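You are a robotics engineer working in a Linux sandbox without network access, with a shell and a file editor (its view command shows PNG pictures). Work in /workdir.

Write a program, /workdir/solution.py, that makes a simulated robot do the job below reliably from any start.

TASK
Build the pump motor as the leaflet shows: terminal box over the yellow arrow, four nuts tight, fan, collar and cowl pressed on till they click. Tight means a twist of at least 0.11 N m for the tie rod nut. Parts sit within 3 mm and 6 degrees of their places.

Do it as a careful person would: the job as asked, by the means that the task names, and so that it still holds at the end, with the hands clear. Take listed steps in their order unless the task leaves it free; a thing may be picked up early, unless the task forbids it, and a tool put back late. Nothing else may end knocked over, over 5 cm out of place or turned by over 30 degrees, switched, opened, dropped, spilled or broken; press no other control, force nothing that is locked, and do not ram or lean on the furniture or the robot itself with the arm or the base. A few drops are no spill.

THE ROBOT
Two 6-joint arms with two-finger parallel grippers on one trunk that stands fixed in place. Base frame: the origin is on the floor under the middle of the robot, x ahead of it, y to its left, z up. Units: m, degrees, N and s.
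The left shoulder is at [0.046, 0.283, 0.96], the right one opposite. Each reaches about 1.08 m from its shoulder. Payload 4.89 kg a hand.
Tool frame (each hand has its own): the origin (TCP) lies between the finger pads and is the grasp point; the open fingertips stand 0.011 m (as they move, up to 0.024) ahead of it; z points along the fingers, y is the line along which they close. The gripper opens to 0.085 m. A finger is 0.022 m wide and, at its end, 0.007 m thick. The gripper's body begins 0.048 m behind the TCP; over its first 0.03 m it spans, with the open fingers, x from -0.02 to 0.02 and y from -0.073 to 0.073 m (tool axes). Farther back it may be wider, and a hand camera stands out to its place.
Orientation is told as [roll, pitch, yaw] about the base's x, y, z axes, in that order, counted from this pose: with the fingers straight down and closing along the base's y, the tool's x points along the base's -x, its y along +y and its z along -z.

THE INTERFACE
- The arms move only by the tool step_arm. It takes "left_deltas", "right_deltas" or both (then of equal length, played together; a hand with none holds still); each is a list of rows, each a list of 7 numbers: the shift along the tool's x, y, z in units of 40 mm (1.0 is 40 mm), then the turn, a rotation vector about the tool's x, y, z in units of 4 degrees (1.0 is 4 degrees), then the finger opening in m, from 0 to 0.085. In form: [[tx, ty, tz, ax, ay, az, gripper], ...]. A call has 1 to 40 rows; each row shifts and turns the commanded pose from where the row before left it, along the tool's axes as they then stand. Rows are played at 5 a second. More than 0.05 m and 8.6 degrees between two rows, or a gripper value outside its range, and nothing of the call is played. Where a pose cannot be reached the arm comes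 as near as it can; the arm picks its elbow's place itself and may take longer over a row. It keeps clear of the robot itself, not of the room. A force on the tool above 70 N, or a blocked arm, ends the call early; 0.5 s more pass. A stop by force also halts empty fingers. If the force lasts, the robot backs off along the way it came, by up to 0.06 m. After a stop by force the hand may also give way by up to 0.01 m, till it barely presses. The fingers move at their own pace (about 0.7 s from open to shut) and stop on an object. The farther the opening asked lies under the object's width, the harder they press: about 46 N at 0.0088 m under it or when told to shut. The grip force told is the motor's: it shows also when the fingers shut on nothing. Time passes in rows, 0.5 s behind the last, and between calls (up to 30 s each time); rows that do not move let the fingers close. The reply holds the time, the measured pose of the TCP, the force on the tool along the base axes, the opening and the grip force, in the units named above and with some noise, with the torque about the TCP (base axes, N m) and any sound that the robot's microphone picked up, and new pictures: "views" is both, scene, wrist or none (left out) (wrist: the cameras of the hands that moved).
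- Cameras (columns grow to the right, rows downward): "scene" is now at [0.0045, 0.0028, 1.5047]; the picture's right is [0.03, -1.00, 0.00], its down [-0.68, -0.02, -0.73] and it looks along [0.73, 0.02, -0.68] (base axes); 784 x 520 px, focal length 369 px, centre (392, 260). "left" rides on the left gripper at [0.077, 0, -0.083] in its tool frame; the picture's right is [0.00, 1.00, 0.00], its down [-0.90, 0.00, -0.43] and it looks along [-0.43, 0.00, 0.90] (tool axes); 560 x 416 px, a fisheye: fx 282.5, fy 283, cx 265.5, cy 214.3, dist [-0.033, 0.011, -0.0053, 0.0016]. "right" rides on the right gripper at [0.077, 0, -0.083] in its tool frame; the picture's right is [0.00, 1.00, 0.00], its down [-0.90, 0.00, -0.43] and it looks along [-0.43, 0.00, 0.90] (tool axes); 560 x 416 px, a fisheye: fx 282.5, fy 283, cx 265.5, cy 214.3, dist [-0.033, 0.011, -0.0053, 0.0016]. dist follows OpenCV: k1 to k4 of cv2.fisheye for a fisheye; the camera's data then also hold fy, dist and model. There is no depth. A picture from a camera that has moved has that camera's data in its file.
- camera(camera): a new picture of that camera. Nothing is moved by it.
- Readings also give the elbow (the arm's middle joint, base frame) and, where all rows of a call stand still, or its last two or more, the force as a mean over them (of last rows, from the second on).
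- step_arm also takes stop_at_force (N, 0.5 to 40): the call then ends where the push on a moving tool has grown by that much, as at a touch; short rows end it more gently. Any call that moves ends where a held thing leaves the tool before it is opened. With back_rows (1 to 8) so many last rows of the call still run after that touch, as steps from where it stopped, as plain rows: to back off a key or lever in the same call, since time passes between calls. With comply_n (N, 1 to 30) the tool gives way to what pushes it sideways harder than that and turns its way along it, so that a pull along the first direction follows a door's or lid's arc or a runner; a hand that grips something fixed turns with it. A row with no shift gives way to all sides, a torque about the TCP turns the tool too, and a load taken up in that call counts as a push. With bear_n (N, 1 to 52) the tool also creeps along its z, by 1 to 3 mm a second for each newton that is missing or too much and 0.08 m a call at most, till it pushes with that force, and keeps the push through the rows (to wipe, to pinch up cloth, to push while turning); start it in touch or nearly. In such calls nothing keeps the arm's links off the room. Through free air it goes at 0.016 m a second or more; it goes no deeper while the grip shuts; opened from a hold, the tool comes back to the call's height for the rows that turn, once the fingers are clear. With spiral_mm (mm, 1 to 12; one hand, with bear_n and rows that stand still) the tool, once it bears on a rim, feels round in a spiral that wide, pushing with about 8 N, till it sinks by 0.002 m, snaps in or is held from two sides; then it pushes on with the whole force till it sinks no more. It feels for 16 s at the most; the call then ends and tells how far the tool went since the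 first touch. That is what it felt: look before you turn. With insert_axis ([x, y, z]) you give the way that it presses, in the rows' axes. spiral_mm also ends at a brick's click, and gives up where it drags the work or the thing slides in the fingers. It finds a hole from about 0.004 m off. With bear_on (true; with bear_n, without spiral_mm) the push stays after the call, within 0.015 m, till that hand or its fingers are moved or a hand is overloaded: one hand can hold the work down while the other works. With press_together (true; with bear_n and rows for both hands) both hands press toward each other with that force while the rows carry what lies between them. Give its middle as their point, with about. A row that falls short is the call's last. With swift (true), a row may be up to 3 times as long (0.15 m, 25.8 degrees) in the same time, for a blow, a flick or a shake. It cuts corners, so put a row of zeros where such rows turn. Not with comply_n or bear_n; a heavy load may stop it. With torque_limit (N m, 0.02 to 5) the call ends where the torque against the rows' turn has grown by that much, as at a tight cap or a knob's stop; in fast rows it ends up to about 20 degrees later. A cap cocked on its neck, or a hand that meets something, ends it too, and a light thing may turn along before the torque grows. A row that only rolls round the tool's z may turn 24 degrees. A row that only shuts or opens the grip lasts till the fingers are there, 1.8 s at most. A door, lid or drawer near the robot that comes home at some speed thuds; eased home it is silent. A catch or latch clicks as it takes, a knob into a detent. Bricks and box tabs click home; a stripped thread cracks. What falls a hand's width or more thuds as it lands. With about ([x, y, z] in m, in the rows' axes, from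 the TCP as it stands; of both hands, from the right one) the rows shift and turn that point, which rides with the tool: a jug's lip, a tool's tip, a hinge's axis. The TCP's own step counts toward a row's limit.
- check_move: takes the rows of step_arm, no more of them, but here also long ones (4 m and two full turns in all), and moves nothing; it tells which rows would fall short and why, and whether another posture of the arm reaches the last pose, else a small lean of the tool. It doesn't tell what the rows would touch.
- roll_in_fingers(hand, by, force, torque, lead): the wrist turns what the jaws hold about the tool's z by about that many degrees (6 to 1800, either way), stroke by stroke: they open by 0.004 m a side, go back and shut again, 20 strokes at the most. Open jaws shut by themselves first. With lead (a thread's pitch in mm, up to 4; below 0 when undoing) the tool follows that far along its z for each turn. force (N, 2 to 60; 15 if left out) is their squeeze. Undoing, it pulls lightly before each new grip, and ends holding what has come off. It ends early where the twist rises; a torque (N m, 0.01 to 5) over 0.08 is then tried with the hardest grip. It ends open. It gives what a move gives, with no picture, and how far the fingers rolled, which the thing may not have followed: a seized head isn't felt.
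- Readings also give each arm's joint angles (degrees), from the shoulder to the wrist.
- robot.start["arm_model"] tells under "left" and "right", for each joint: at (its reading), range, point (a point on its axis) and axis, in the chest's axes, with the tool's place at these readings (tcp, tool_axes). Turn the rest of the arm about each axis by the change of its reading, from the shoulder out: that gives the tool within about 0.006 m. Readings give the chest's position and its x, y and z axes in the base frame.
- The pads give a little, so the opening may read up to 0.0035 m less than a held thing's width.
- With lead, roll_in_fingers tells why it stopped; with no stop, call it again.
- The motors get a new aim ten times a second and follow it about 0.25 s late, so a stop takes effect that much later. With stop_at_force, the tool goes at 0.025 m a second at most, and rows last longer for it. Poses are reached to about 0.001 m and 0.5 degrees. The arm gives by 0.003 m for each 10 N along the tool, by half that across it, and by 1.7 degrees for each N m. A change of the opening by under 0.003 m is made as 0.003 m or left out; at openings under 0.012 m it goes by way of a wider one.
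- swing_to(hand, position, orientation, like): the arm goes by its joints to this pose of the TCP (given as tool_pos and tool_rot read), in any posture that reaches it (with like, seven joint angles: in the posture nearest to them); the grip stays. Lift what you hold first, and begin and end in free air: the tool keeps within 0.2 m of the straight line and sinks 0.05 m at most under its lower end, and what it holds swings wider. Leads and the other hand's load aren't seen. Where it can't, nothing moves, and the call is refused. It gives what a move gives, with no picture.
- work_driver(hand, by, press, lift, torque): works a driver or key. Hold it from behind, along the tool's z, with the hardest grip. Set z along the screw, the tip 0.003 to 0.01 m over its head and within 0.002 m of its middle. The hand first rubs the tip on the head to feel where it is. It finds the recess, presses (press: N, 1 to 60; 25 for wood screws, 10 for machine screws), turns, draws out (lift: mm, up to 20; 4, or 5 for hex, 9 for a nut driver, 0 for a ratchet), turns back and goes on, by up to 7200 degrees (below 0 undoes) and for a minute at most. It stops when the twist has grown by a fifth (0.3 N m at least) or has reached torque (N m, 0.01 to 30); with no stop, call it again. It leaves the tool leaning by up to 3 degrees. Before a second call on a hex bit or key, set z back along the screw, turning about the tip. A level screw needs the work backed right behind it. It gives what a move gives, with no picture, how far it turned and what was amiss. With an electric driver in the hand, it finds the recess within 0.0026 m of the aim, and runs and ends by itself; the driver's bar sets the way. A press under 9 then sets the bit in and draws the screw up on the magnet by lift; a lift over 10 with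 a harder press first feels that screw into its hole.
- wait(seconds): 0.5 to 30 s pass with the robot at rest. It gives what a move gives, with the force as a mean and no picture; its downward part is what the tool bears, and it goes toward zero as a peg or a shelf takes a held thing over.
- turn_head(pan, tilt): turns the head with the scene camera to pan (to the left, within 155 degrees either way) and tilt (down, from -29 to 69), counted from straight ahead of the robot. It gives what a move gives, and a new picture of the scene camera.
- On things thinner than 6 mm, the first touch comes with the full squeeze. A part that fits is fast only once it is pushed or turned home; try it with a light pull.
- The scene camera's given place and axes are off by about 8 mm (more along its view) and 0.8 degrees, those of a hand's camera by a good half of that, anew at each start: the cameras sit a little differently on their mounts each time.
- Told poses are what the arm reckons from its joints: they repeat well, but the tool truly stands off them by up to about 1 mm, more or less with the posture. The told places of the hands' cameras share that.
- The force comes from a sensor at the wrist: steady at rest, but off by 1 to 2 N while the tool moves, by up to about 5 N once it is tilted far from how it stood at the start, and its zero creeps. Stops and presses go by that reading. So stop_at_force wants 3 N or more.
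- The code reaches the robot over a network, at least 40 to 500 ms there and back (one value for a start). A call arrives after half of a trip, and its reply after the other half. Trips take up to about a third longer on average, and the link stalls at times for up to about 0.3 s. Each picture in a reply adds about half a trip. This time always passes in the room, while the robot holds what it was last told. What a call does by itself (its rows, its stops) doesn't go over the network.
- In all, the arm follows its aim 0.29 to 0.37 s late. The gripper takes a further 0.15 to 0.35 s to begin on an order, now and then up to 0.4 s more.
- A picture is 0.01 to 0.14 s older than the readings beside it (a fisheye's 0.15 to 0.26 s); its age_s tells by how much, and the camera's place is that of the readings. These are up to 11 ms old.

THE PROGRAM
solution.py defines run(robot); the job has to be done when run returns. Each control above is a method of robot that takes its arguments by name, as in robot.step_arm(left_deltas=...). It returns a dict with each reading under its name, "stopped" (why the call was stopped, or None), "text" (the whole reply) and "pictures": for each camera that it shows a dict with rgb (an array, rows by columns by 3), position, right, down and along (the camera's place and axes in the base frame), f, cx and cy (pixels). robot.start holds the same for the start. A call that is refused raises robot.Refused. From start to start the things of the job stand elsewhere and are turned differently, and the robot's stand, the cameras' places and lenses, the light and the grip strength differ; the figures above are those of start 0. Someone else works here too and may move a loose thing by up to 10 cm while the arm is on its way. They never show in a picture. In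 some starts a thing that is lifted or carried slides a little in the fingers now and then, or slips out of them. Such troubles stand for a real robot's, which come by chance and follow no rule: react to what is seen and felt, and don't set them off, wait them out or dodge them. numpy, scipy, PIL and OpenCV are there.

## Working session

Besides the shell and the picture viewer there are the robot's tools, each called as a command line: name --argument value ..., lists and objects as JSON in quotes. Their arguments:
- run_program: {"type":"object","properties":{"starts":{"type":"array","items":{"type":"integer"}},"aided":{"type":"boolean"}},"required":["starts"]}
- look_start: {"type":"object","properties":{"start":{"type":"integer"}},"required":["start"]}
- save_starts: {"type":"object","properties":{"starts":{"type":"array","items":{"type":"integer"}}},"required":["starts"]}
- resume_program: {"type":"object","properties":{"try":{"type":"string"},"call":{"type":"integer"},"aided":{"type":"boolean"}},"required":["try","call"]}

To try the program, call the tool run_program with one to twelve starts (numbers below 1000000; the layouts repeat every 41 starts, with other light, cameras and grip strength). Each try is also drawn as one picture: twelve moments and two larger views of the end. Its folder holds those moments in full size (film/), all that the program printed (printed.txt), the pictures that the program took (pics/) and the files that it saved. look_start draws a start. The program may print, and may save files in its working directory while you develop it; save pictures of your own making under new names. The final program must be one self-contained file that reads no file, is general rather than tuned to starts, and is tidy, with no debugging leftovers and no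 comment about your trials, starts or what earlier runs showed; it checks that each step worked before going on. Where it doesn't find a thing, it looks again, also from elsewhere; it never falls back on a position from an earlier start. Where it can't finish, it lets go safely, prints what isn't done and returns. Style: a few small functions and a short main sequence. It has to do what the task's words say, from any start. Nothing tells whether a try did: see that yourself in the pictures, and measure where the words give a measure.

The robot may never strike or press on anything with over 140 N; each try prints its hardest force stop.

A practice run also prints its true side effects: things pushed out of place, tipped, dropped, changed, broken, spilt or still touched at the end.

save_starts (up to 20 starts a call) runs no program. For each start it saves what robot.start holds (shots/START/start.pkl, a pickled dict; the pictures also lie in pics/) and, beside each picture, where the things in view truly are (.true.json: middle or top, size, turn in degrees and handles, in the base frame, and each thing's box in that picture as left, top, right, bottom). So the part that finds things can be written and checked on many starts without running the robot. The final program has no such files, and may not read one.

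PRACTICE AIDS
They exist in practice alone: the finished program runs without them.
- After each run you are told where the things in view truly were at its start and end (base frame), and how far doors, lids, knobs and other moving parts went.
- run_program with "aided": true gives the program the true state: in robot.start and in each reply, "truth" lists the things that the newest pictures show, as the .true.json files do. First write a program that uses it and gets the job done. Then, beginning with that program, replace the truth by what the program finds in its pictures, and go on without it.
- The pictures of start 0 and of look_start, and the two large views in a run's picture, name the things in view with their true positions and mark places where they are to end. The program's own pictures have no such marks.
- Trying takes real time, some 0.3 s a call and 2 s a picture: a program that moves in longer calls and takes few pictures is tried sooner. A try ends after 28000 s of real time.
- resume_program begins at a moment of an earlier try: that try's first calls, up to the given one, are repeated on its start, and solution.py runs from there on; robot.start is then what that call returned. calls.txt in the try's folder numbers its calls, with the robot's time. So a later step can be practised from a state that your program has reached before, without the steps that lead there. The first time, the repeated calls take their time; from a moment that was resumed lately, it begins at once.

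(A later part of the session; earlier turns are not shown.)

```bash
cd /workdir; cat dev/build.sh; wc -l dev/part*.py; cat dev/part1.py
```

```text
cd /workdir; cat dev/part1.py dev/part2.py dev/part3.py dev/wrap.py > solution.py; python -c "import solution"
  239 dev/part1.py
  265 dev/part2.py
  458 dev/part3.py
  962 total
"""Builds the pump motor on its jig. Lengths are in mm, angles in degrees, forces in N."""
from dataclasses import dataclass, field, replace

import cv2
import numpy as np
from scipy import ndimage, optimize
from scipy.spatial.transform import Rotation

UP = np.array([0., 0., 1.])
BENCH = 740  # rough height of the bench top; each hand measures it anew on the jig


class Failure(Exception):
    """A step could not be done."""


class Slip(Failure):
    """A part left the fingers."""


# ---------------------------------------------------------------- shapes of the parts

def turn(yaw):
    return Rotation.from_euler('z', yaw, degrees=True).as_matrix()


def tip(lean):
    return Rotation.from_rotvec([*lean, 0], degrees=True).as_matrix()


def wrap(angle, period=360):
    return (angle + period / 2) % period - period / 2


def circle(radius, height, centre=(0, 0), count=60):
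    """Edge samples (point, tangent) on a level circle."""
    turns = turn(np.arange(count) * 360 / count)
    return np.stack([turns[..., 0] * radius + (*centre, height), turns[..., 1]], 1)


def outline(corners, count=8):
    """Edge samples (point, tangent) along a chain of straight edges."""
    corners = np.array(corners, float)
    return np.array([(a + (b - a) * t, (b - a) / np.linalg.norm(b - a))
                     for a, b in zip(corners, corners[1:]) for t in np.linspace(0.12, 0.88, count)])


@dataclass(eq=False)
class Kind:
    """A part's shape, counted from the middle of its foot."""
    name: str
    rings: list  # (radius, height) of the circles that show from above
    shade: list  # (radius, height) of a dark band and of a lighter one
    solids: list  # (x, y, half length, half width, rounding, height) of the room it takes
    marks: list = field(default_factory=list)  # edges that show how it is turned
    period: float = 360  # turn after which the marks repeat
    count: int = 1
    stand: float = 0  # height above the bench at which it waits

    def __post_init__(self):
        self.circles = np.vstack([circle(*ring) for ring in self.rings])
        self.edges = np.vstack([self.circles, *self.marks])
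        self.top = UP * max(height for _, height in self.rings)


@dataclass(eq=False)
class Part:
    kind: Kind
    foot: np.ndarray
    yaw: float = 0.
    lean: tuple = (0, 0)  # about the base's x and y

    def placed(self, edges):
        """These edge samples of its shape, in the base frame."""
        return edges @ (tip(self.lean) @ turn(self.yaw)).T + (self.foot, np.zeros(3))


RODS = [np.array([38.9 * x, 38.9 * y, 0]) for x, y in ((1, 1), (-1, -1), (1, -1), (-1, 1))]
JIG = Kind('jig', [(18.4, 51), (23.2, 51), (35.8, 55), (39.2, 55)], [(4, 35), (37.5, 55)],
           [(0, 0, 80, 80, 0, 7), (0, 0, 0, 0, 45, 51), (0, 0, 9, 76, 0, 50), *[(*rod[:2], 0, 0, 4, 146) for rod in RODS]],
           [outline([(80, 80, 7), (-80, 80, 7), (-80, -80, 7), (80, -80, 7), (80, 80, 7)], 12),
            outline([(-52, 0, 7), (-78.5, 16, 7), (-78.5, -16, 7), (-52, 0, 7)], 20)])
WASHER = Kind('wave washer', [(16.9, 2), (13, 2)], [(15, 2), (10, 2)], [(0, 0, 30, 24, 0, 2)],
              [outline([(30, 24, -10), (-30, 24, -10), (-30, -24, -10), (30, -24, -10), (30, 24, -10)])], 180, stand=14)
BEARING = Kind('bearing', [(17.5, 11), (14.3, 11), (10.5, 11), (7.3, 11)], [(4, 11), (12.4, 11)],
               [(0, 0, 0, 0, 17.5, 11)], count=2)
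ROTOR = Kind('rotor', [(5.8, 160), (23.4, 98)], [(45, 0), (18, 98)],
             [(0, 0, 0, 0, 26, 100), (0, 0, 0, 0, 8, 160)], stand=5)
STATOR = Kind('stator housing', [(44.8, 76), (39.5, 76), (26.8, 68)], [(12, 69), (42, 76)],
              [(0, 0, 0, 0, 52, 76), (-60, 0, 17, 25, 0, 66)],
              [outline([(-46, 25, 65), (-76.5, 25, 65), (-76.5, -25, 65), (-46, -25, 65)], 16),
               outline([(-60.5, 25, 65), (-60.5, -25, 65)], 16)])
SHIELD = Kind('rear end shield', [(22.4, 19), (7.2, 19), (45, 9), (41.8, 13)], [(3, 19), (15, 19)],
              [(0, 0, 0, 0, 60, 19)], [circle(r, 12, rod[:2], 16) for rod in RODS for r in (3.4, 7)], 90)
NUT = Kind('nut', [(2.9, 9), (5.2, 9)], [(1, 9), (4.1, 9)], [(0, 0, 0, 0, 6, 9)],
           [outline([turn(a) @ (5.77, 0, 9) for a in range(0, 361, 60)])], 60, count=4)
FAN = Kind('fan', [(12.1, 22), (5.9, 22), (39.2, 2)], [(3, 22), (9, 22)], [(0, 0, 0, 0, 39, 12), (0, 0, 0, 0, 12, 22)])
COLLAR = Kind('collar', [(11, 8), (6, 8)], [(3, 8), (8.5, 8)], [(0, 0, 0, 0, 11, 8)])
COWL = Kind('cowl', [(26.1, 50), (45.6, 36)], [(15, 50), (75, 0)], [(0, 0, 0, 0, 46, 36), (0, 0, 0, 0, 26, 50)])
ROTOR_STAND = Kind('rotor stand', [(25, 50)], [], [(0, 0, 0, 0, 25, 55), (0, 0, 32, 32, 0, 0)])
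LARGEST_FIRST = (SHIELD, STATOR, COWL, FAN, ROTOR, BEARING, WASHER, COLLAR, NUT)

# An open finger's outline along the tool's axes, and the hand camera's told place along its own.
FINGER = np.vstack([outline([(10.7, 49.5, 0), (10.7, 49.5, 9)]), outline([(-10.8, 42.8, 6), (-10.8, 42.8, -14)]),
                    outline([(8.6, 49.5, 10.8), (8.6, 42.8, 10.8), (-8.5, 42.8, 10.8)])])
EYE = np.array([0, -33.7, -108.1])


# ---------------------------------------------------------------- seeing

def sample(image, pixels):
    rows = pixels.reshape(-1, *pixels.shape[-2:]).astype(np.float32)
    values = cv2.remap(image, rows, None, cv2.INTER_LINEAR, borderMode=cv2.BORDER_REPLICATE)
    return values.reshape(*pixels.shape[:-1], -1)


class View:
    """A hand camera's picture. The mount (shift, turn) corrects the camera's told place."""

    def __init__(self, picture, pose, opening, mount):
        self.picture, self.pose, self.opening = picture, pose, opening
        self.image = cv2.GaussianBlur(np.sqrt(picture['rgb'].astype(np.float32)), None, 0.6)
        self.slopes = np.dstack([cv2.Scharr(self.image, -1, *way) / 32 for way in ((1, 0), (0, 1))])
        self.grain = np.median((self.slopes[:250, 100:-100] ** 2).sum(-1))
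        self.set_mount(mount)

    def set_mount(self, mount):
        axes = Rotation.from_matrix(np.array([self.picture[key] for key in ('right', 'down', 'along')]).T)
        self.eye = self.pose.at + axes.apply(EYE + mount[:3])
        self.axes = (axes * Rotation.from_rotvec(mount[3:], degrees=True)).as_matrix()
        return self

    def project(self, points):
        lens, local = self.picture, (points - self.eye) @ self.axes
        off = np.hypot(local[..., 0], local[..., 1]) + 1e-9
        angle = np.arctan2(off, local[..., 2])
        scale = angle * np.polyval([*lens['dist'][::-1], 1], angle ** 2) / off
        return local[..., :2] * scale[..., None] * (lens['f'], lens['fy']) + (lens['cx'], lens['cy'])

    def shows(self, pixels):
        """Which pixels lie inside the lens's circle and clear of the fingers."""
        u, v = pixels[..., 0] - self.picture['cx'], pixels[..., 1] - self.picture['cy']
        return (np.hypot(u, v) < 260) & (pixels[..., 1] > 2) & (v < np.where(np.abs(u) < self.opening, 140, 32))

    def edge_slopes(self, edges):
        """The picture's slope across and along each edge sample, and whether it is in sight."""
        pixels = self.project(edges[:, 0])
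        way = self.project(edges[:, 0] + 0.1 * edges[:, 1]) - pixels
        way /= np.linalg.norm(way, axis=-1, keepdims=True) + 1e-12
        du, dv = np.split(sample(self.slopes, pixels), 2, -1)
        across = np.linalg.norm(du * way[:, 1:] - dv * way[:, :1], axis=-1)
        along = np.linalg.norm(du * way[:, :1] + dv * way[:, 1:], axis=-1)
        return across, along, self.shows(pixels)

    def brightness(self, points):
        return np.median(sample(self.image, self.project(points)).mean(-1))


def sharpness(views, part, edges):
    """How strongly the pictures show these edges of the part; it peaks where they lie exactly."""
    edges = part.placed(edges)
    slopes = (view.edge_slopes(edges) for view in views)
    return sum(np.mean(np.sqrt(np.maximum(across - along, 0)) * seen) for across, along, seen in slopes)


def likeness(view, part):
    """Up to 1 where the picture shows the part's circles there, whatever the light."""
    across, along, seen = view.edge_slopes(part.placed(part.kind.circles))
    fits = (across ** 2 - along ** 2) / (across ** 2 + along ** 2 + 6 * view.grain)
    return fits[seen].mean() if seen.mean() > 0.5 else 0.


def recognised(view, part):
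    dark, light = (view.brightness(part.placed(circle(*band))[:, 0]) for band in part.kind.shade)
    return light > 1.1 * dark and likeness(view, part) > 0.6


def climb(score, start, step):
    """The nearest top of a score."""
    corners = np.vstack([np.zeros(len(start)), np.eye(len(start))])
    best = optimize.minimize(lambda x: -score(start + x * step), corners[0], method='Nelder-Mead',
                             options={'initial_simplex': corners, 'xatol': 0.05, 'fatol': 1})
    return start + best.x * step


def fit_lean(views, part):
    """The place and lean of a part that may lie askew. A lean too slight to tell counts as none."""
    def leaning(x):
        return Part(kind, x[:3] - tip(x[3:]) @ kind.top, 0, x[3:])

    def score(x):
        return sharpness(views, leaning(x), kind.circles)

    kind, top = part.kind, part.foot + tip(part.lean) @ part.kind.top
    leans = [part.lean, *(turn(np.arange(0, 360, 60))[:, :2, 0] * 9)]
    x = max((climb(score, np.r_[top, lean], np.array([0.8, 0.8, 1.5, 3, 3])) for lean in leans), key=score)
    x[3:] *= np.hypot(*x[3:]) > max(2.5, 50 / max(kind.rings)[0])
    return leaning(x)


def fit(views, part):
    """The part's exact place and turn, from a guess that is good to about a millimetre."""
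    def score(edges, foot, yaw=0):
        return sharpness(views, replace(part, foot=foot, yaw=yaw), edges)

    kind = part.kind
    foot = climb(lambda at: score(kind.circles, at), part.foot, 0.6)
    if not kind.marks:
        return replace(part, foot=foot)
    yaw = max(np.arange(0, kind.period, 1.5), key=lambda yaw: score(np.vstack(kind.marks), foot, yaw))
    pose = climb(lambda x: score(kind.edges, x[:3], x[3]), np.r_[foot, yaw], 0.4)
    return replace(part, foot=pose[:3], yaw=wrap(pose[3], kind.period))


def ring_votes(view, ring, grid):
    """For each foot on a 1 mm grid, how well the edges round it run along the ring."""
    radius, height = ring
    pixels = view.project(grid + UP * height)
    seen = view.shows(pixels)
    flat = cv2.GaussianBlur(sample(view.image, pixels), None, 0.7)
    slope = (cv2.Scharr(flat, -1, 0, 1) + 1j * cv2.Scharr(flat, -1, 1, 0)) / 32
    ways = (slope ** 2).sum(-1) * seen / ((np.abs(slope) ** 2).sum(-1) + 6 * view.grain)
    span = np.arange(-int(radius) - 2, int(radius) + 3)
    spokes = span[:, None] + 1j * span
    band = np.maximum(0, 1 - np.abs(np.abs(spokes) - radius))
    kernel = band / band.sum() * np.exp(2j * np.angle(spokes))
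    votes = sum(cv2.filter2D(side(ways).astype(np.float32), -1, side(kernel)) for side in (np.real, np.imag))
    return votes, seen / np.linalg.norm(grid - view.eye, axis=-1) ** 4 + 1e-15


def scan(views, kind, middle, reach, number):
    """The likeliest feet of such a part in a level square, the best first, with their votes."""
    span = np.arange(-reach - 50, reach + 51.)
    grid = middle + np.stack(np.meshgrid(span, span, [0], indexing='ij'), -1)[:, :, 0]
    votes, weights = np.array([ring_votes(view, ring, grid) for view in views for ring in kind.rings]).swapaxes(0, 1)
    total = np.average(votes, 0, weights)[50:-50, 50:-50]
    peaks = total == ndimage.maximum_filter(total, 11)
    order = np.argsort(-total[peaks])[:number]
    return list(zip(grid[50:-50, 50:-50][peaks][order], total[peaks][order]))
```

```bash
cd /workdir; cat dev/part2.py
```

```text
# ---------------------------------------------------------------- moving

@dataclass
class Pose:
    """Place and axes of a hand's grasp point."""
    at: np.ndarray
    axes: np.ndarray

    def __add__(self, shift):
        return Pose(self.at + shift, self.axes)

    def back(self, distance):
        return self + -distance * self.axes[:, 2]

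    def at_height(self, height):
        return self + UP * (height - self.at[2])

    def way_to(self, goal):
        """The shift and the turn, along the tool's axes, that lead to the goal."""
        spin = Rotation.from_matrix(self.axes.T @ goal.axes).as_rotvec(degrees=True)
        return np.array([(goal.at - self.at) @ self.axes, spin])

    def after(self, way):
        return Pose(self.at + self.axes @ way[0], self.axes @ Rotation.from_rotvec(way[1], degrees=True).as_matrix())


def pointing(yaw, tilt, spin=0):
    """Tool axes with the fingers leaning forward by tilt, toward the heading yaw."""
    return Rotation.from_euler('zyz', [spin, -tilt, yaw], degrees=True).as_matrix() @ np.diag([-1., 1., -1.])


def finger_reach(opening):
    """How far the fingertips stand ahead of the grasp point."""
    return np.sqrt(57 ** 2 - (opening / 2 - 6) ** 2) - 33


class Arm:
    """One arm: the pose it was last told to take (aim), its readings, and what its camera has found."""

    def __init__(self, robot, side):
        self.robot, self.side = robot, side
        self.sign = 1 if side == 'left' else -1
        self.shoulder = 1000 * np.add(robot.start['chest position'], robot.start['arm_model'][side]['point'][0])
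        self.mount, self.opening, self.clicked = np.zeros(6), 85, False
        self.jig, self.parts, self.hold = None, [], None
        self.read(robot.start)
        self.aim = self.pose

    def read(self, reply):
        readings = {key[len(self.side) + 1:]: value for key, value in reply.items() if key.startswith(self.side)}
        axes = Rotation.from_euler('xyz', readings['tool_rot'], degrees=True).as_matrix() @ pointing(0, 0)
        self.pose = Pose(1000 * np.array(readings['tool_pos']), axes)
        self.width = 1000 * readings['gripper_width']
        self.force, self.torque = np.array(readings.get('mean force', readings['ft_force'])), readings['torque']
        self.clicked |= 'snap' in str(reply.get('heard'))
        self.stopped = reply['stopped']

    def row(self, way):
        return [*(way / [[40], [4]]).ravel().tolist(), self.opening / 1000]

    def rows(self, *poses):
        """Rows that carry the aim through these poses, rounded as the robot rounds them."""
        rows = []
        for pose in poses:
            shift, spin = self.aim.way_to(pose)
            way = np.array([shift.round(1), spin.round(2)])
            self.aim = self.aim.after(way)
            rows.append(self.row(way))
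        return rows

    def line(self, goal, step=45, eased=False):
        start, way = self.aim, self.aim.way_to(goal)
        count = int(max(np.linalg.norm(way, axis=1) / (step, 8)) * (1.6 if eased else 1)) + 1
        shares = np.arange(1, count + 1) / count
        return self.rows(*[start.after(way * share) for share in (np.sin(shares * np.pi / 2) ** 2 if eased else shares)])

    def pause(self):
        return self.rows(self.aim)

    def play(self, rows, **options):
        """Plays the rows and tells whether they ran to their end."""
        for first in range(0, len(rows), 40):
            self.read(self.robot.step_arm(**{self.side + '_deltas': rows[first:first + 40]}, **options))
            if self.stopped:
                self.aim = self.pose
                break
        if self.hold and self.width < self.hold.width - 1.3:
            name, self.hold = self.hold.step.kind.name, None
            raise Slip(f'the {name} slipped out')
        return not self.stopped

    def glide(self, rows, **options):
        """Plays rows that end in free air, where the readings show what the aim is off by."""
        if not self.play(rows, **options):
            return False
        miss = self.aim.way_to(self.pose)
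        self.aim = self.aim.after(miss * (1 if np.linalg.norm(miss[0]) > 2 else 0.4))
        return True

    def move(self, goal, step=45):
        while not self.glide(self.line(goal, step, eased=bool(self.hold)) + self.pause()):
            if 'left the tool' not in self.stopped:
                raise Failure(f'the {self.side} arm is blocked')

    def feel(self, goal, step=5):
        """Moves slowly, stops at a touch, and tells whether the way was free."""
        return self.glide(self.line(goal, step), stop_at_force=6)

    def jaws(self, opening):
        self.opening = min(opening, 85)
        self.play(self.pause())

    def look(self):
        self.play(self.pause())
        return View(self.robot.camera(camera=self.side)['pictures'][self.side], self.pose, self.width, self.mount)

    def heading(self, point):
        return np.degrees(np.arctan2(*(point - self.shoulder)[1::-1]))

    def reaches(self, pose):
        """Whether the arm gets there with a little to spare."""
        rows = [self.row(self.aim.way_to(pose + turn(self.heading(pose.at))[:, 0] * 6))]
        return not any('fall short' in key for key in self.robot.check_move(**{self.side + '_deltas': rows}))

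    def cruise_height(self):
        """Height of the grasp point at which the hand and its load clear everything."""
        return BENCH + 192 + max(28, self.hold.hang if self.hold else 0)

    def rise(self):
        if self.aim.at[2] < self.cruise_height() - 1:
            self.move(self.aim.at_height(self.cruise_height()), 25)

    def cruise(self, pose):
        """Goes up, and across to above the pose."""
        self.rise()
        self.move(pose.at_height(max(pose.at[2], self.cruise_height())))

    def park(self):
        self.cruise(Pose(np.array([520, 330 * self.sign, BENCH + 300.]), pointing(0, 0)))


# ---------------------------------------------------------------- finding

def room(points, parts):
    """The least distance from these points to the parts, below zero inside one."""
    least = np.inf
    for part in parts:
        local = (points - part.foot) @ turn(part.yaw)
        for x, y, length, width, rounding, height in part.kind.solids:
            out = np.abs(local[:, :2] - (x, y)) - (length, width)
            aside = np.linalg.norm(np.maximum(out, 0), axis=1) + np.minimum(out.max(1), 0) - rounding
            least = min(least, np.maximum(aside, local[:, 2] - height).min())
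    return least


def tour(arm, round_number):
    """Pictures of this arm's half of the bench, from other places in each round."""
    shift = turn(100 * round_number)[:, 0] * 50 * min(round_number, 1)
    axes = pointing(20 * (round_number % 2) * -arm.sign, 12)
    arm.rise()
    arm.jaws(85)
    views = []
    for x, y in ((690, 330), (880, 330), (880, 120), (690, 120)):
        arm.cruise(Pose(np.array([x, y * arm.sign, BENCH + 250]) + shift, axes))
        views.append(arm.look())
    return views


def sight_jig(view, foot, reach):
    """The jig as one picture shows it."""
    ray = foot + JIG.top - view.eye
    ray /= np.linalg.norm(ray)
    hits = [scan([view], JIG, foot + depth * ray, reach, 1)[0] for depth in (-8, 0, 8)]
    foot, _ = max(hits, key=lambda hit: hit[1])
    ways = np.array([*view.axes.T[:2], 4 * ray])
    shift = climb(lambda x: sharpness([view], Part(JIG, foot + x @ ways), JIG.circles), np.zeros(3), 0.5) @ ways
    return Part(JIG, foot + shift)


def sight_finger(view, side):
    """Where the middle of an open finger is, and where the picture shows it."""
    edges = FINGER * (1, side, 1) @ view.pose.axes.T + (view.pose.at, np.zeros(3))
    ways, middle = view.axes.T[:2], edges[:, 0].mean(0)

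    def score(x):
        across, along, _ = view.edge_slopes(edges + (x @ ways, np.zeros(3)))
        return np.sqrt(np.maximum(across - along, 0)).sum()

    return middle, middle + climb(score, max(np.mgrid[-4:4:17j, -4:4:17j].reshape(2, -1).T, key=score), 0.3) @ ways


def solve_mount(views, mount, foot, fingers):
    """The camera's mount and the jig's place on which all these pictures agree."""
    jigs = [(view, sight_jig(view.set_mount(mount), foot, 25)) for view in views]
    sights = [(view, None, jig.foot + JIG.top) for view, jig in jigs if likeness(view, jig) > 0.55]
    if len(sights) < 5:
        raise Failure('the jig is not seen well enough')
    sights += [(view, *sight_finger(view, side)) for view in views for side in fingers]
    sights = [(view, known, (shown - view.eye) @ view.axes) for view, known, shown in sights]

    def misses(x):
        errors = [x[:3] / 5, x[3:6] / 0.35]
        for view, known, shown in sights:
            point = (x[6:] + JIG.top if known is None else known) - view.set_mount(x[:6]).eye
            miss, ray = point @ view.axes - shown, shown / np.linalg.norm(shown)
            errors.append((miss - 0.9 * ray * (miss @ ray)) / 0.3)
        return np.concatenate(errors)

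    x = optimize.least_squares(misses, np.r_[mount, foot], loss='soft_l1').x
    return x[:6], x[6:]


def find_jig(arm):
    """Finds the jig and sets the hand's camera true on it. Gives the pictures of the bench."""
    for round_number in range(3):
        views = tour(arm, round_number)
        jigs = [(view, sight_jig(view, np.array([830, 0, BENCH]), 180)) for view in views[2:]]
        view, jig = max(jigs, key=lambda sight: likeness(*sight))
        if likeness(view, jig) > 0.65:
            break
    else:
        raise Failure('the jig was not found')
    close, foot = [], jig.foot
    for yaw, tilt, ahead, aside in ((-55, 20, 0, 0), (-20, 25, 90, 50), (-20, 35, 0, 0), (0, 15, 20, -70),
                                    (30, 30, 100, 0), (55, 20, 0, 40)):
        axes = pointing(arm.heading(foot) + yaw * arm.sign, tilt)
        height = arm.cruise_height() - foot[2] - JIG.top[2] + ahead * axes[2, 0]
        arm.cruise(Pose(foot + JIG.top - axes @ (ahead, aside, height / -axes[2, 2]), axes))
        close.append(arm.look())
    for fingers in ((), (1, -1)):
        arm.mount, foot = solve_mount(views[2:] + close, arm.mount, foot, fingers)
    arm.jig = Part(JIG, foot, fit([view.set_mount(arm.mount) for view in close], Part(JIG, foot)).yaw)
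    return [view.set_mount(arm.mount) for view in views]


def survey(job, arm, views):
    """Notes the loose parts in these pictures that the arm has still to fit."""
    wanted = [step.kind for step in job.todo if step.side == arm.side]
    arm.parts = []
    for kind in (kind for kind in LARGEST_FIRST if kind in wanted):
        middle, found = np.array([830, 200 * arm.sign, arm.jig.foot[2] + kind.stand]), []
        for foot, _ in scan(views, kind, middle, 320, 2 * kind.count + 3):
            part = fit(views, Part(kind, foot))
            apart = room(np.array([part.foot + kind.top - 3 * UP]), job.fixed + arm.parts + found) > 0
            if apart and abs(part.foot[2] - foot[2]) < 10 and any(recognised(view, part) for view in views):
                found.append(part)
        found.sort(key=lambda part: -max(likeness(view, part) for view in views))
        arm.parts += found[:wanted.count(kind)]
    note('survey ' + ' '.join('%s(%d %d %d %d)' % (p.kind.name[:3], *p.foot.round(), p.yaw) for p in arm.parts), arm)


def find_fallen(arm, seat):
    """The part as it lies on the jig near its seat, or None."""
    arm.rise()
    views = []
    for yaw, ahead in ((-40, 0), (0, 30), (40, 0)):
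        axes = pointing(arm.heading(seat.foot) + yaw, 20)
        arm.cruise(Pose(seat.foot + axes @ (-ahead, 0, (seat.foot[2] - arm.cruise_height() - 20) / -axes[2, 2]), axes))
        views.append(arm.look())
    hits = [scan(views, seat.kind, seat.foot + UP * height, 20, 1)[0] for height in range(-12, 45, 3)]
    part = fit(views, fit_lean(views, Part(seat.kind, max(hits, key=lambda hit: hit[1])[0])))
    note('fallen %s y%.1f lean %s like %s ' % ((part.foot - seat.foot).round(1), part.yaw, np.round(part.lean, 1), [round(float(likeness(v, part)), 2) for v in views]), arm)
    return part if np.median([likeness(view, part) for view in views]) > 0.6 else None
```

```bash
cd /workdir; cat dev/part3.py
```

```text
# ---------------------------------------------------------------- gripping

LAST_LOOK = 45  # how far short of a grip the hand stops to measure the part


@dataclass(eq=False)
class Step:
    """How a part is gripped and where it goes."""
    kind: Kind
    side: str
    width: float  # between the pads
    tips: float  # height of the pads' lowest corner above the part's foot
    tilts: tuple  # leans of the fingers, the best first
    seat: np.ndarray  # place of the part's foot on the jig
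    slack: float  # how far above that it may stop and still be on its way in
    force: float = 0  # with which it is pushed before it is let go
    finish: callable = None  # then brings it home, and tells whether it is
    squeeze: float = 0  # opening asked for while it is held
    aside: float = 0  # how far to the left of its axis it is gripped


@dataclass
class Hold:
    """A grip: the part as it lay, and the hand's pose, heading, tilt and opening on it."""
    step: Step
    part: Part
    pose: Pose
    yaw: float
    tilt: float
    width: float = 0

    @property
    def hang(self):
        return self.pose.at[2] - self.part.foot[2]

    def pose_at(self, foot, yaw):
        """The pose, with the hand at this heading, that puts the part's foot there, upright."""
        turned = turn(yaw - self.yaw) @ tip(self.part.lean).T
        return Pose(foot + turned @ (self.pose.at - self.part.foot), turned @ self.pose.axes)


def grip_pose(step, part, yaw, tilt):
    if step is HOOK:  # one finger inside the stator's rim and one on its terminal box
        axes, tips = pointing(yaw, tilt, 90), turn(yaw) @ (-56.3, 0, step.tips - 6.5)
    else:
        axes, behind = pointing(yaw, tilt), np.interp(tilt, (0, 10, 25, 33), (11, 5, 3, 1.5))
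        tips = turn(yaw) @ (-behind, step.aside, step.tips) - 11 * axes[:, 0]
    return Pose(part.foot + tip(part.lean) @ tips, tip(part.lean) @ axes).back(finger_reach(step.width))


def hand_points(pose, opening):
    """Points all over the hand: fingers, linkage, body and camera."""
    half, end = opening / 2, finger_reach(opening)
    boxes = [(-11, 11, half, half + 7, end - 12, end), (-11, 11, half, half + 14, -22, end - 12),
             (-15, 15, half, half + 28, -45, -22), (-19, 19, 0, max(62, half + 28), -95, -45),
             (-38, 38, 0, 38, -200, -95), (38, 98, 0, 22, -115, -83)]
    points = np.vstack([np.mgrid[x0:x1:6j, y0:y1:6j, z0:z1:6j].reshape(3, -1).T for x0, x1, y0, y1, z0, z1 in boxes])
    return np.vstack([points, points * (1, -1, 1)]) @ pose.axes.T + pose.at


def grip_headings(arm, step, part):
    heading = arm.heading(part.foot)
    if step is HOOK or part.kind in (WASHER, NUT):
        return [yaw for yaw in part.yaw + part.kind.period * np.arange(-3, 4) if abs(yaw - heading) < 100]
    if part.kind is STATOR:  # beside the terminal box, half way to where it is to be turned
        return (heading + part.yaw) / 2 + np.arange(-15, 16, 15)
    return heading + np.arange(-90, 91, 15)


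def plan_grip(arm, step, parts, obstacles, tried=()):
    """The grip on one of these parts that leaves the hand the most room, or None."""
    plans = []
    for part in (part for part in parts if part.kind is step.kind):
        others = [other for other in obstacles if other is not part]
        for rank, tilt in enumerate(step.tilts):
            for yaw in grip_headings(arm, step, part):
                pose = grip_pose(step, part, yaw, tilt)
                clear = min(room(hand_points(pose.back(back), step.width + 12), others) for back in (0, LAST_LOOK))
                misses = sum(np.linalg.norm(part.foot - old.part.foot) < 10 and abs(yaw - old.yaw) < 25 for old in tried)
                merit = min(clear, 15) - abs(yaw - arm.heading(part.foot)) / 20 - 5 * rank - 8 * misses
                if clear > -2:
                    plans.append((merit, Hold(step, part, pose, yaw, tilt)))
    for _, plan in sorted(plans, key=lambda plan: -plan[0]):
        if arm.reaches(plan.pose) and arm.reaches(plan.pose.at_height(arm.cruise_height())):
            return plan
    return None


def inspect(arm, part, pose):
    """Measures a part from above and again close up. None where it is no longer there."""
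    views = []
    arm.cruise(pose)
    while len(views) < 2:
        if views and not arm.feel(pose):
            return None
        views.append(arm.look())
        if not any(part.lean):
            part = replace(part, foot=scan(views[-1:], part.kind, part.foot, 8, 1)[0][0])
        if likeness(views[-1], part) < 0.35:
            return None
    part = fit(views, fit_lean(views, part))
    note('seen %s lean %s %s' % (part.foot.round(1), np.round(part.lean), [round(float(likeness(v, part)), 2) for v in views]), arm, when=any(part.lean) or min(likeness(v, part) for v in views) < 0.7)
    if np.mean([likeness(view, part) for view in views]) < 0.55:
        return None
    too_low = arm.jig.foot[2] + part.kind.stand - part.foot[2]
    if abs(too_low) < 4 and not any(part.lean):  # the bench's height tells the depth as well as the pictures do
        ray = part.foot + part.kind.top - views[-1].eye
        part.foot += ray / ray[2] * too_low / 2
    return part


def release(arm, step):
    arm.hold = None
    arm.jaws(step.width + 8)
    arm.move(arm.aim.back(12), 6)


def take(arm, plan):
    """Measures the planned part close up, grips it, and tells whether it is in the fingers."""
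    step = plan.step
    arm.rise()
    arm.jaws(step.width + 12)
    part = inspect(arm, plan.part, plan.pose.back(LAST_LOOK))
    if part is None:
        return False
    yaw = min(grip_headings(arm, step, part), key=lambda yaw: abs(yaw - plan.yaw))
    pose = grip_pose(step, part, yaw, plan.tilt)
    arm.move(pose.back(LAST_LOOK - 10))
    arm.feel(pose, 4)
    note('touch %.1f' % (arm.pose.at[2] - pose.at[2]), arm, when=bool(arm.stopped))
    if arm.pose.at[2] > pose.at[2] + 2.5:
        return False
    arm.jaws(step.squeeze)
    if abs(arm.width - step.width) > 1.5:
        release(arm, step)
        return False
    part.foot += pose.axes[:, 1] * pose.way_to(arm.pose)[0, 1]  # the fingers draw it to their middle
    arm.hold = Hold(step, part, arm.pose, yaw, plan.tilt, arm.width)
    arm.parts.remove(plan.part)
    note('gripped tilt %d' % plan.tilt, arm)
    return True


def shift_stator(job, arm):
    """Drags the stator by its rim to the nearest place at which it can be hooked, its box toward the arm."""
    plan = plan_grip(arm, RIM, arm.parts, job.fixed + arm.parts)
    if not plan or not take(arm, plan):
        return
    hold, others = arm.hold, job.fixed + arm.parts
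    base = np.vstack([circle(radius, 3) for radius in (20, 40, 58)])
    for shift in sorted(np.mgrid[-90:91:30, -90:91:30, :1].reshape(3, -1).T, key=np.linalg.norm):
        foot = hold.part.foot + shift
        goal = Part(STATOR, foot + UP * (arm.jig.foot[2] - foot[2]), arm.heading(foot))
        if room(goal.placed(base)[:, 0], others) > 0 and plan_grip(arm, HOOK, [goal], others):
            arm.move(hold.pose_at(goal.foot, hold.yaw + goal.yaw - hold.part.yaw), 8)
            break
    release(arm, RIM)


def carry(arm, goal):
    """Brings the held part to above the goal."""
    arm.move(arm.aim + UP * 20, 10)
    if arm.hold.step.kind is not ROTOR:
        arm.cruise(goal)
        return
    height = arm.jig.foot[2] + 67 + arm.hold.hang  # too long to lift over the tie rods, it passes between two of them
    gates = [arm.jig.foot + turn(arm.jig.yaw + angle)[:, 0] * 125 for angle in (0, 90, 180, 270)]
    gate = min(gates, key=lambda gate: np.linalg.norm(gate - arm.hold.part.foot))
    arm.move(arm.aim.at_height(height), 15)
    if np.linalg.norm((goal.at - arm.aim.at)[:2]) > 50:
        arm.move(Pose(gate, goal.axes).at_height(height), 20)
    if not arm.feel(goal.at_height(height)):
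        raise Failure('the rotor does not pass between the tie rods')


def put_back(arm):
    """Sets the held part down where it was taken."""
    hold = arm.hold
    carry(arm, hold.pose)
    arm.feel(hold.pose, 3)
    release(arm, hold.step)


# ---------------------------------------------------------------- fitting

SEARCH = [np.zeros(3)] + [turn(angle + 30 * (size > 2))[:, 0] * size
                          for size in (1.1, 2.2) for angle in (0, 180, 60, 240, 120, 300)]
KEYED = (STATOR, SHIELD)  # the terminal box goes over the arrow, the ears over the tie rods


def placing_heading(arm, foot):
    hold, heading = arm.hold, arm.heading(foot)
    if hold.step.kind in KEYED:
        return heading + wrap(hold.yaw - hold.part.yaw + arm.jig.yaw - heading, hold.step.kind.period)
    return arm.jig.yaw if arm.side == 'left' else heading


def insert(arm, foot):
    """Lowers the held part toward its seat, feeling round for the way in where it catches."""
    yaw = placing_heading(arm, foot)
    goal = arm.hold.pose_at(foot, yaw)
    carry(arm, goal)
    for offset in SEARCH:
        spot = goal + turn(yaw) @ offset
        arm.move(spot.at_height(arm.aim.at[2]))
        if arm.aim.at[2] < goal.at[2] + 14 or arm.feel(spot + UP * 10, 4):
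            arm.feel(spot, 1.5)
        note('lowered', arm, goal)
        if arm.pose.at[2] < goal.at[2] + arm.hold.step.slack:
            return True
        arm.move(arm.pose + UP * 4)
    return False


def push(arm, force):
    """Presses straight down till this force is reached or something clicks, and eases off."""
    start, rest = arm.aim, arm.force[2]
    for _ in range(20):
        if arm.force[2] - rest > force or arm.clicked:
            break
        arm.play(arm.line(arm.aim + UP * -3) + arm.pause())
    note('pushed %s' % arm.clicked, arm, start)
    arm.move(start.at_height(arm.pose.at[2] + 0.5), 8)


def press_top(arm, step, part):
    """Presses on the part with the fingertips, and tells by their height whether it is home."""
    tips = replace(step, width=24 if step.width > 40 else 14, tips=step.kind.top[2])
    goal = grip_pose(tips, part, *((arm.jig.yaw, 0) if arm.side == 'left' else (arm.heading(part.foot), 25)))
    arm.cruise(goal + UP * 20)
    arm.jaws(tips.width)
    arm.move(goal + UP * 20)
    arm.feel(goal + UP * -2, 2)
    push(arm, 40 if arm.side == 'left' else 55)
    note('pressed', arm, goal)
    return arm.pose.at[2] < goal.at[2] + 2


def click_on(arm, step, part):
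    if not arm.clicked:
        press_top(arm, step, part)
    return arm.clicked


def look_in(arm, step, part):
    """Looks whether the washer lies on the floor of its pocket."""
    floor = part.foot - UP * 10.5
    for back in (35, 95):
        arm.move(grip_pose(step, part, arm.jig.yaw, 0).back(back), 15)
        view = arm.look()
        seen = Part(WASHER, scan([view], WASHER, floor, 2, 1)[0][0])
        note('washer %s %.2f' % ((seen.foot - floor).round(1), likeness(view, seen)), arm)
        if recognised(view, seen):
            return True
    return False


# ---------------------------------------------------------------- nuts

PITCH = 1


def nut_pose(nut, yaw):
    return grip_pose(replace(NUTS[0], tips=3), nut, yaw, NUTS[0].tilts[0])


def reach_nut(arm, nut):
    """Sets the open fingers round a nut on its tie rod. The nut's yaw is the hand's heading on it."""
    pose = nut_pose(nut, nut.yaw)
    if np.linalg.norm(arm.aim.at - pose.at) > 40:
        arm.cruise(pose.back(20))
    arm.jaws(18)
    arm.move(pose.back(20))
    arm.feel(pose)


def swing(arm, nut, yaw, pace, turning):
    """Rows that swing the fingers round a nut to this heading, following the thread where they turn it."""
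    rows, count = [], int(np.ceil(abs(yaw - nut.yaw) / pace - 0.01))
    for step in np.diff(np.linspace(nut.yaw, yaw, count + 1)):
        nut.yaw += step
        nut.foot = nut.foot + UP * turning * PITCH * step / 360
        rows += arm.rows(nut_pose(nut, nut.yaw))
    return rows


def run_down(arm, step, nut):
    """Spins the nut down its thread, to just short of the shield."""
    heading = nut.yaw = arm.heading(nut.foot)
    nut.foot = nut.foot - UP * 0.5
    reach_nut(arm, nut)
    for stroke in range(17):
        arm.opening = 16
        rows = arm.pause() + swing(arm, nut, heading + 60, 24, False) + arm.pause()
        arm.opening = 0
        rows += arm.pause() + swing(arm, nut, heading - 60, 20, True) + arm.pause()
        if not arm.play(rows, swift=True) or arm.width < step.width - 1.5:
            release(arm, step)
            raise Slip('a nut did not stay on its tie rod')
        nut.foot[:2] += 0.05 * arm.force[:2]  # the sideways push shows where the tie rod truly is
        note('stroke %s' % nut.foot.round(1), arm, nut=nut, when=stroke == 16)
    release(arm, step)
    return True


def twist(arm, nut):
    """The mean twist about the nut's axis."""
    readings = []
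    for _ in range(4):
        arm.read(arm.robot.wait(seconds=0.5))
        readings.append(arm.torque[2] + np.cross(arm.pose.at - nut.foot, arm.force)[2] / 1000)
    return np.mean(readings)


def tighten(arm, nut):
    """Turns a nut till its corners begin to force the jaws apart, and measures the twist that it then bears."""
    heading = arm.heading(nut.foot)
    for _ in range(8):
        nut.yaw = heading + 30 + wrap(nut.yaw - heading - 30, 60)
        reach_nut(arm, nut)
        arm.jaws(0)
        narrowest = arm.width
        note('%.1f' % narrowest, arm, log=True)
        while nut.yaw > heading - 60 and abs(arm.width - narrowest) < 0.7:
            arm.play(swing(arm, nut, nut.yaw - 6, 6, True))
            narrowest = np.clip(arm.width, NUTS[0].width - 0.5, narrowest)
            note('%d' % (10 * arm.width - 100), arm, log=True)
        nut.yaw += 6 * (arm.width > narrowest + 0.7)  # the nut lags behind jaws that it forces apart
        loaded = twist(arm, nut)
        note('F%s' % arm.force.round().tolist(), arm, log=True)
        arm.jaws(18)
        borne = loaded - twist(arm, nut)
        note('twist %.2f yaw %d' % (borne, nut.yaw), arm, nut=nut)
        arm.move(arm.aim.back(20))
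        if borne > 0.13:
            return
    raise Failure('a nut does not get tight')


# ---------------------------------------------------------------- the job

HOOK = Step(STATOR, 'right', 40.8, 66, (18,), UP * 52, 3.5, 14, squeeze=20)
RIM = replace(HOOK, width=6.5, tips=68, tilts=(33, 45), squeeze=0, aside=-42)
CORE = [Step(WASHER, 'left', 34, -1, (0,), UP * 52.5, 4, 0, look_in, squeeze=32),
        Step(BEARING, 'left', 35, 3, (0,), UP * 44, 6.5, 14, press_top),
        Step(ROTOR, 'left', 12, 132, (0,), UP * 18, 6, 14),
        HOOK,
        Step(BEARING, 'left', 35, 1, (0, 15), UP * 126, 5, 14),
        Step(SHIELD, 'left', 45.7, 9, (0, 10, 20), UP * 124, 7.5, 14, press_top)]
NUTS = [Step(NUT, 'right', 10, 1.5, (33,), rod + UP * 142, 1.3, 0, run_down) for rod in RODS]
TOP = [Step(FAN, 'right', 24, 12, (25,), UP * 146, 5, 42, click_on),
       Step(COLLAR, 'right', 22, 1.5, (25,), UP * 168.5, 4, 42, click_on),
       Step(COWL, 'right', 52, 35, (30, 38), UP * 133, 6, 42, click_on)]


class Job:
    """The two arms, the one at work, the steps still to do and what stands fixed on the bench."""

    def __init__(self, robot):
        self.arms = {side: Arm(robot, side) for side in ('left', 'right')}
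        self.arm, self.todo, self.fixed = self.arms['right'], CORE + NUTS + TOP, []

    def use(self, side):
        """The arm of this side, with the other one out of its way."""
        if self.arm.side != side:
            self.arm.park()
            self.arm = self.arms[side]
        return self.arm


def look_round(job):
    for side in ('right', 'left'):
        arm = job.use(side)
        views = find_jig(arm)
        job.fixed = [arm.jig]
        note('jig %s %.1f' % (arm.jig.foot.round(1), arm.jig.yaw), arm)
        survey(job, arm, views)
        job.fixed += [Part(ROTOR_STAND, part.foot) for part in arm.parts if part.kind is ROTOR]


def bring(job, arm, step, seat, tried):
    """Picks a part up, sets it on its way in and lets go. Tells whether that worked."""
    plan = plan_grip(arm, step, arm.parts, job.fixed + arm.parts, tried)
    if not plan or not take(arm, plan):
        note('miss %s' % (plan and (plan.part.foot.round(), round(plan.yaw)),), arm)
        if plan:
            tried.append(plan)
        elif step is HOOK:
            shift_stator(job, arm)
        return False
    if not insert(arm, seat.foot):
        put_back(arm)
        return False
    arm.hold = None
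    if step.force:
        push(arm, step.force)
    release(arm, step)
    return True


def look_again(job, arm, step, seat, round_number):
    """Looks over the bench anew, and on the jig where the part is missing. Tells whether it fell into its place."""
    survey(job, arm, tour(arm, round_number))
    on_bench = sum(part.kind is step.kind for part in arm.parts)
    fallen = on_bench < sum(todo.kind is step.kind for todo in job.todo) and find_fallen(arm, seat)
    if not fallen:
        return False
    off = fallen.foot - seat.foot
    turned = step.kind in KEYED and abs(wrap(fallen.yaw - seat.yaw, step.kind.period)) > 3
    if np.hypot(*off[:2]) < 2.5 and off[2] < step.slack and np.hypot(*fallen.lean) < 4 and not turned:
        return True
    arm.parts = [fallen] + [part for part in arm.parts if part.kind is not step.kind]
    return False


def mount(job, step):
    """Fits a part. One that is not where it was, gets away or does not go in is looked for and taken up anew."""
    arm, tried = job.use(step.side), []
    for attempt in range(8):
        seat, arm.clicked = Part(step.kind, arm.jig.foot + turn(arm.jig.yaw) @ step.seat, arm.jig.yaw), False
        try:
            placed = attempt and look_again(job, arm, step, seat, attempt - 1) or bring(job, arm, step, seat, tried)
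            if placed and (not step.finish or step.finish(arm, step, seat)):
                job.fixed.append(seat)
                job.todo.remove(step)
                return seat
        except Slip as slip:
            print(f'Looking again: {slip}.')
            note('SLIP', arm)
    raise Failure(f'the {step.kind.name} could not be fitted')


def build(job):
    look_round(job)
    for step in CORE:
        mount(job, step)
    nuts = [mount(job, step) for step in NUTS]
    for nut in nuts + nuts:  # crosswise, and all once more
        tighten(job.arm, nut)
    for step in TOP:
        mount(job, step)


def run(robot):
    job = Job(robot)
    try:
        build(job)
        print('Done: the motor is built.')
    except (Failure, robot.Refused) as trouble:
        print(f'Not done: {trouble}. Still to fit:', ', '.join(step.kind.name for step in job.todo))
    try:
        if job.arm.hold:
            put_back(job.arm)
        job.arm.park()
    except (Failure, robot.Refused) as trouble:
        print(f'The hand could not be taken clear: {trouble}.')
```

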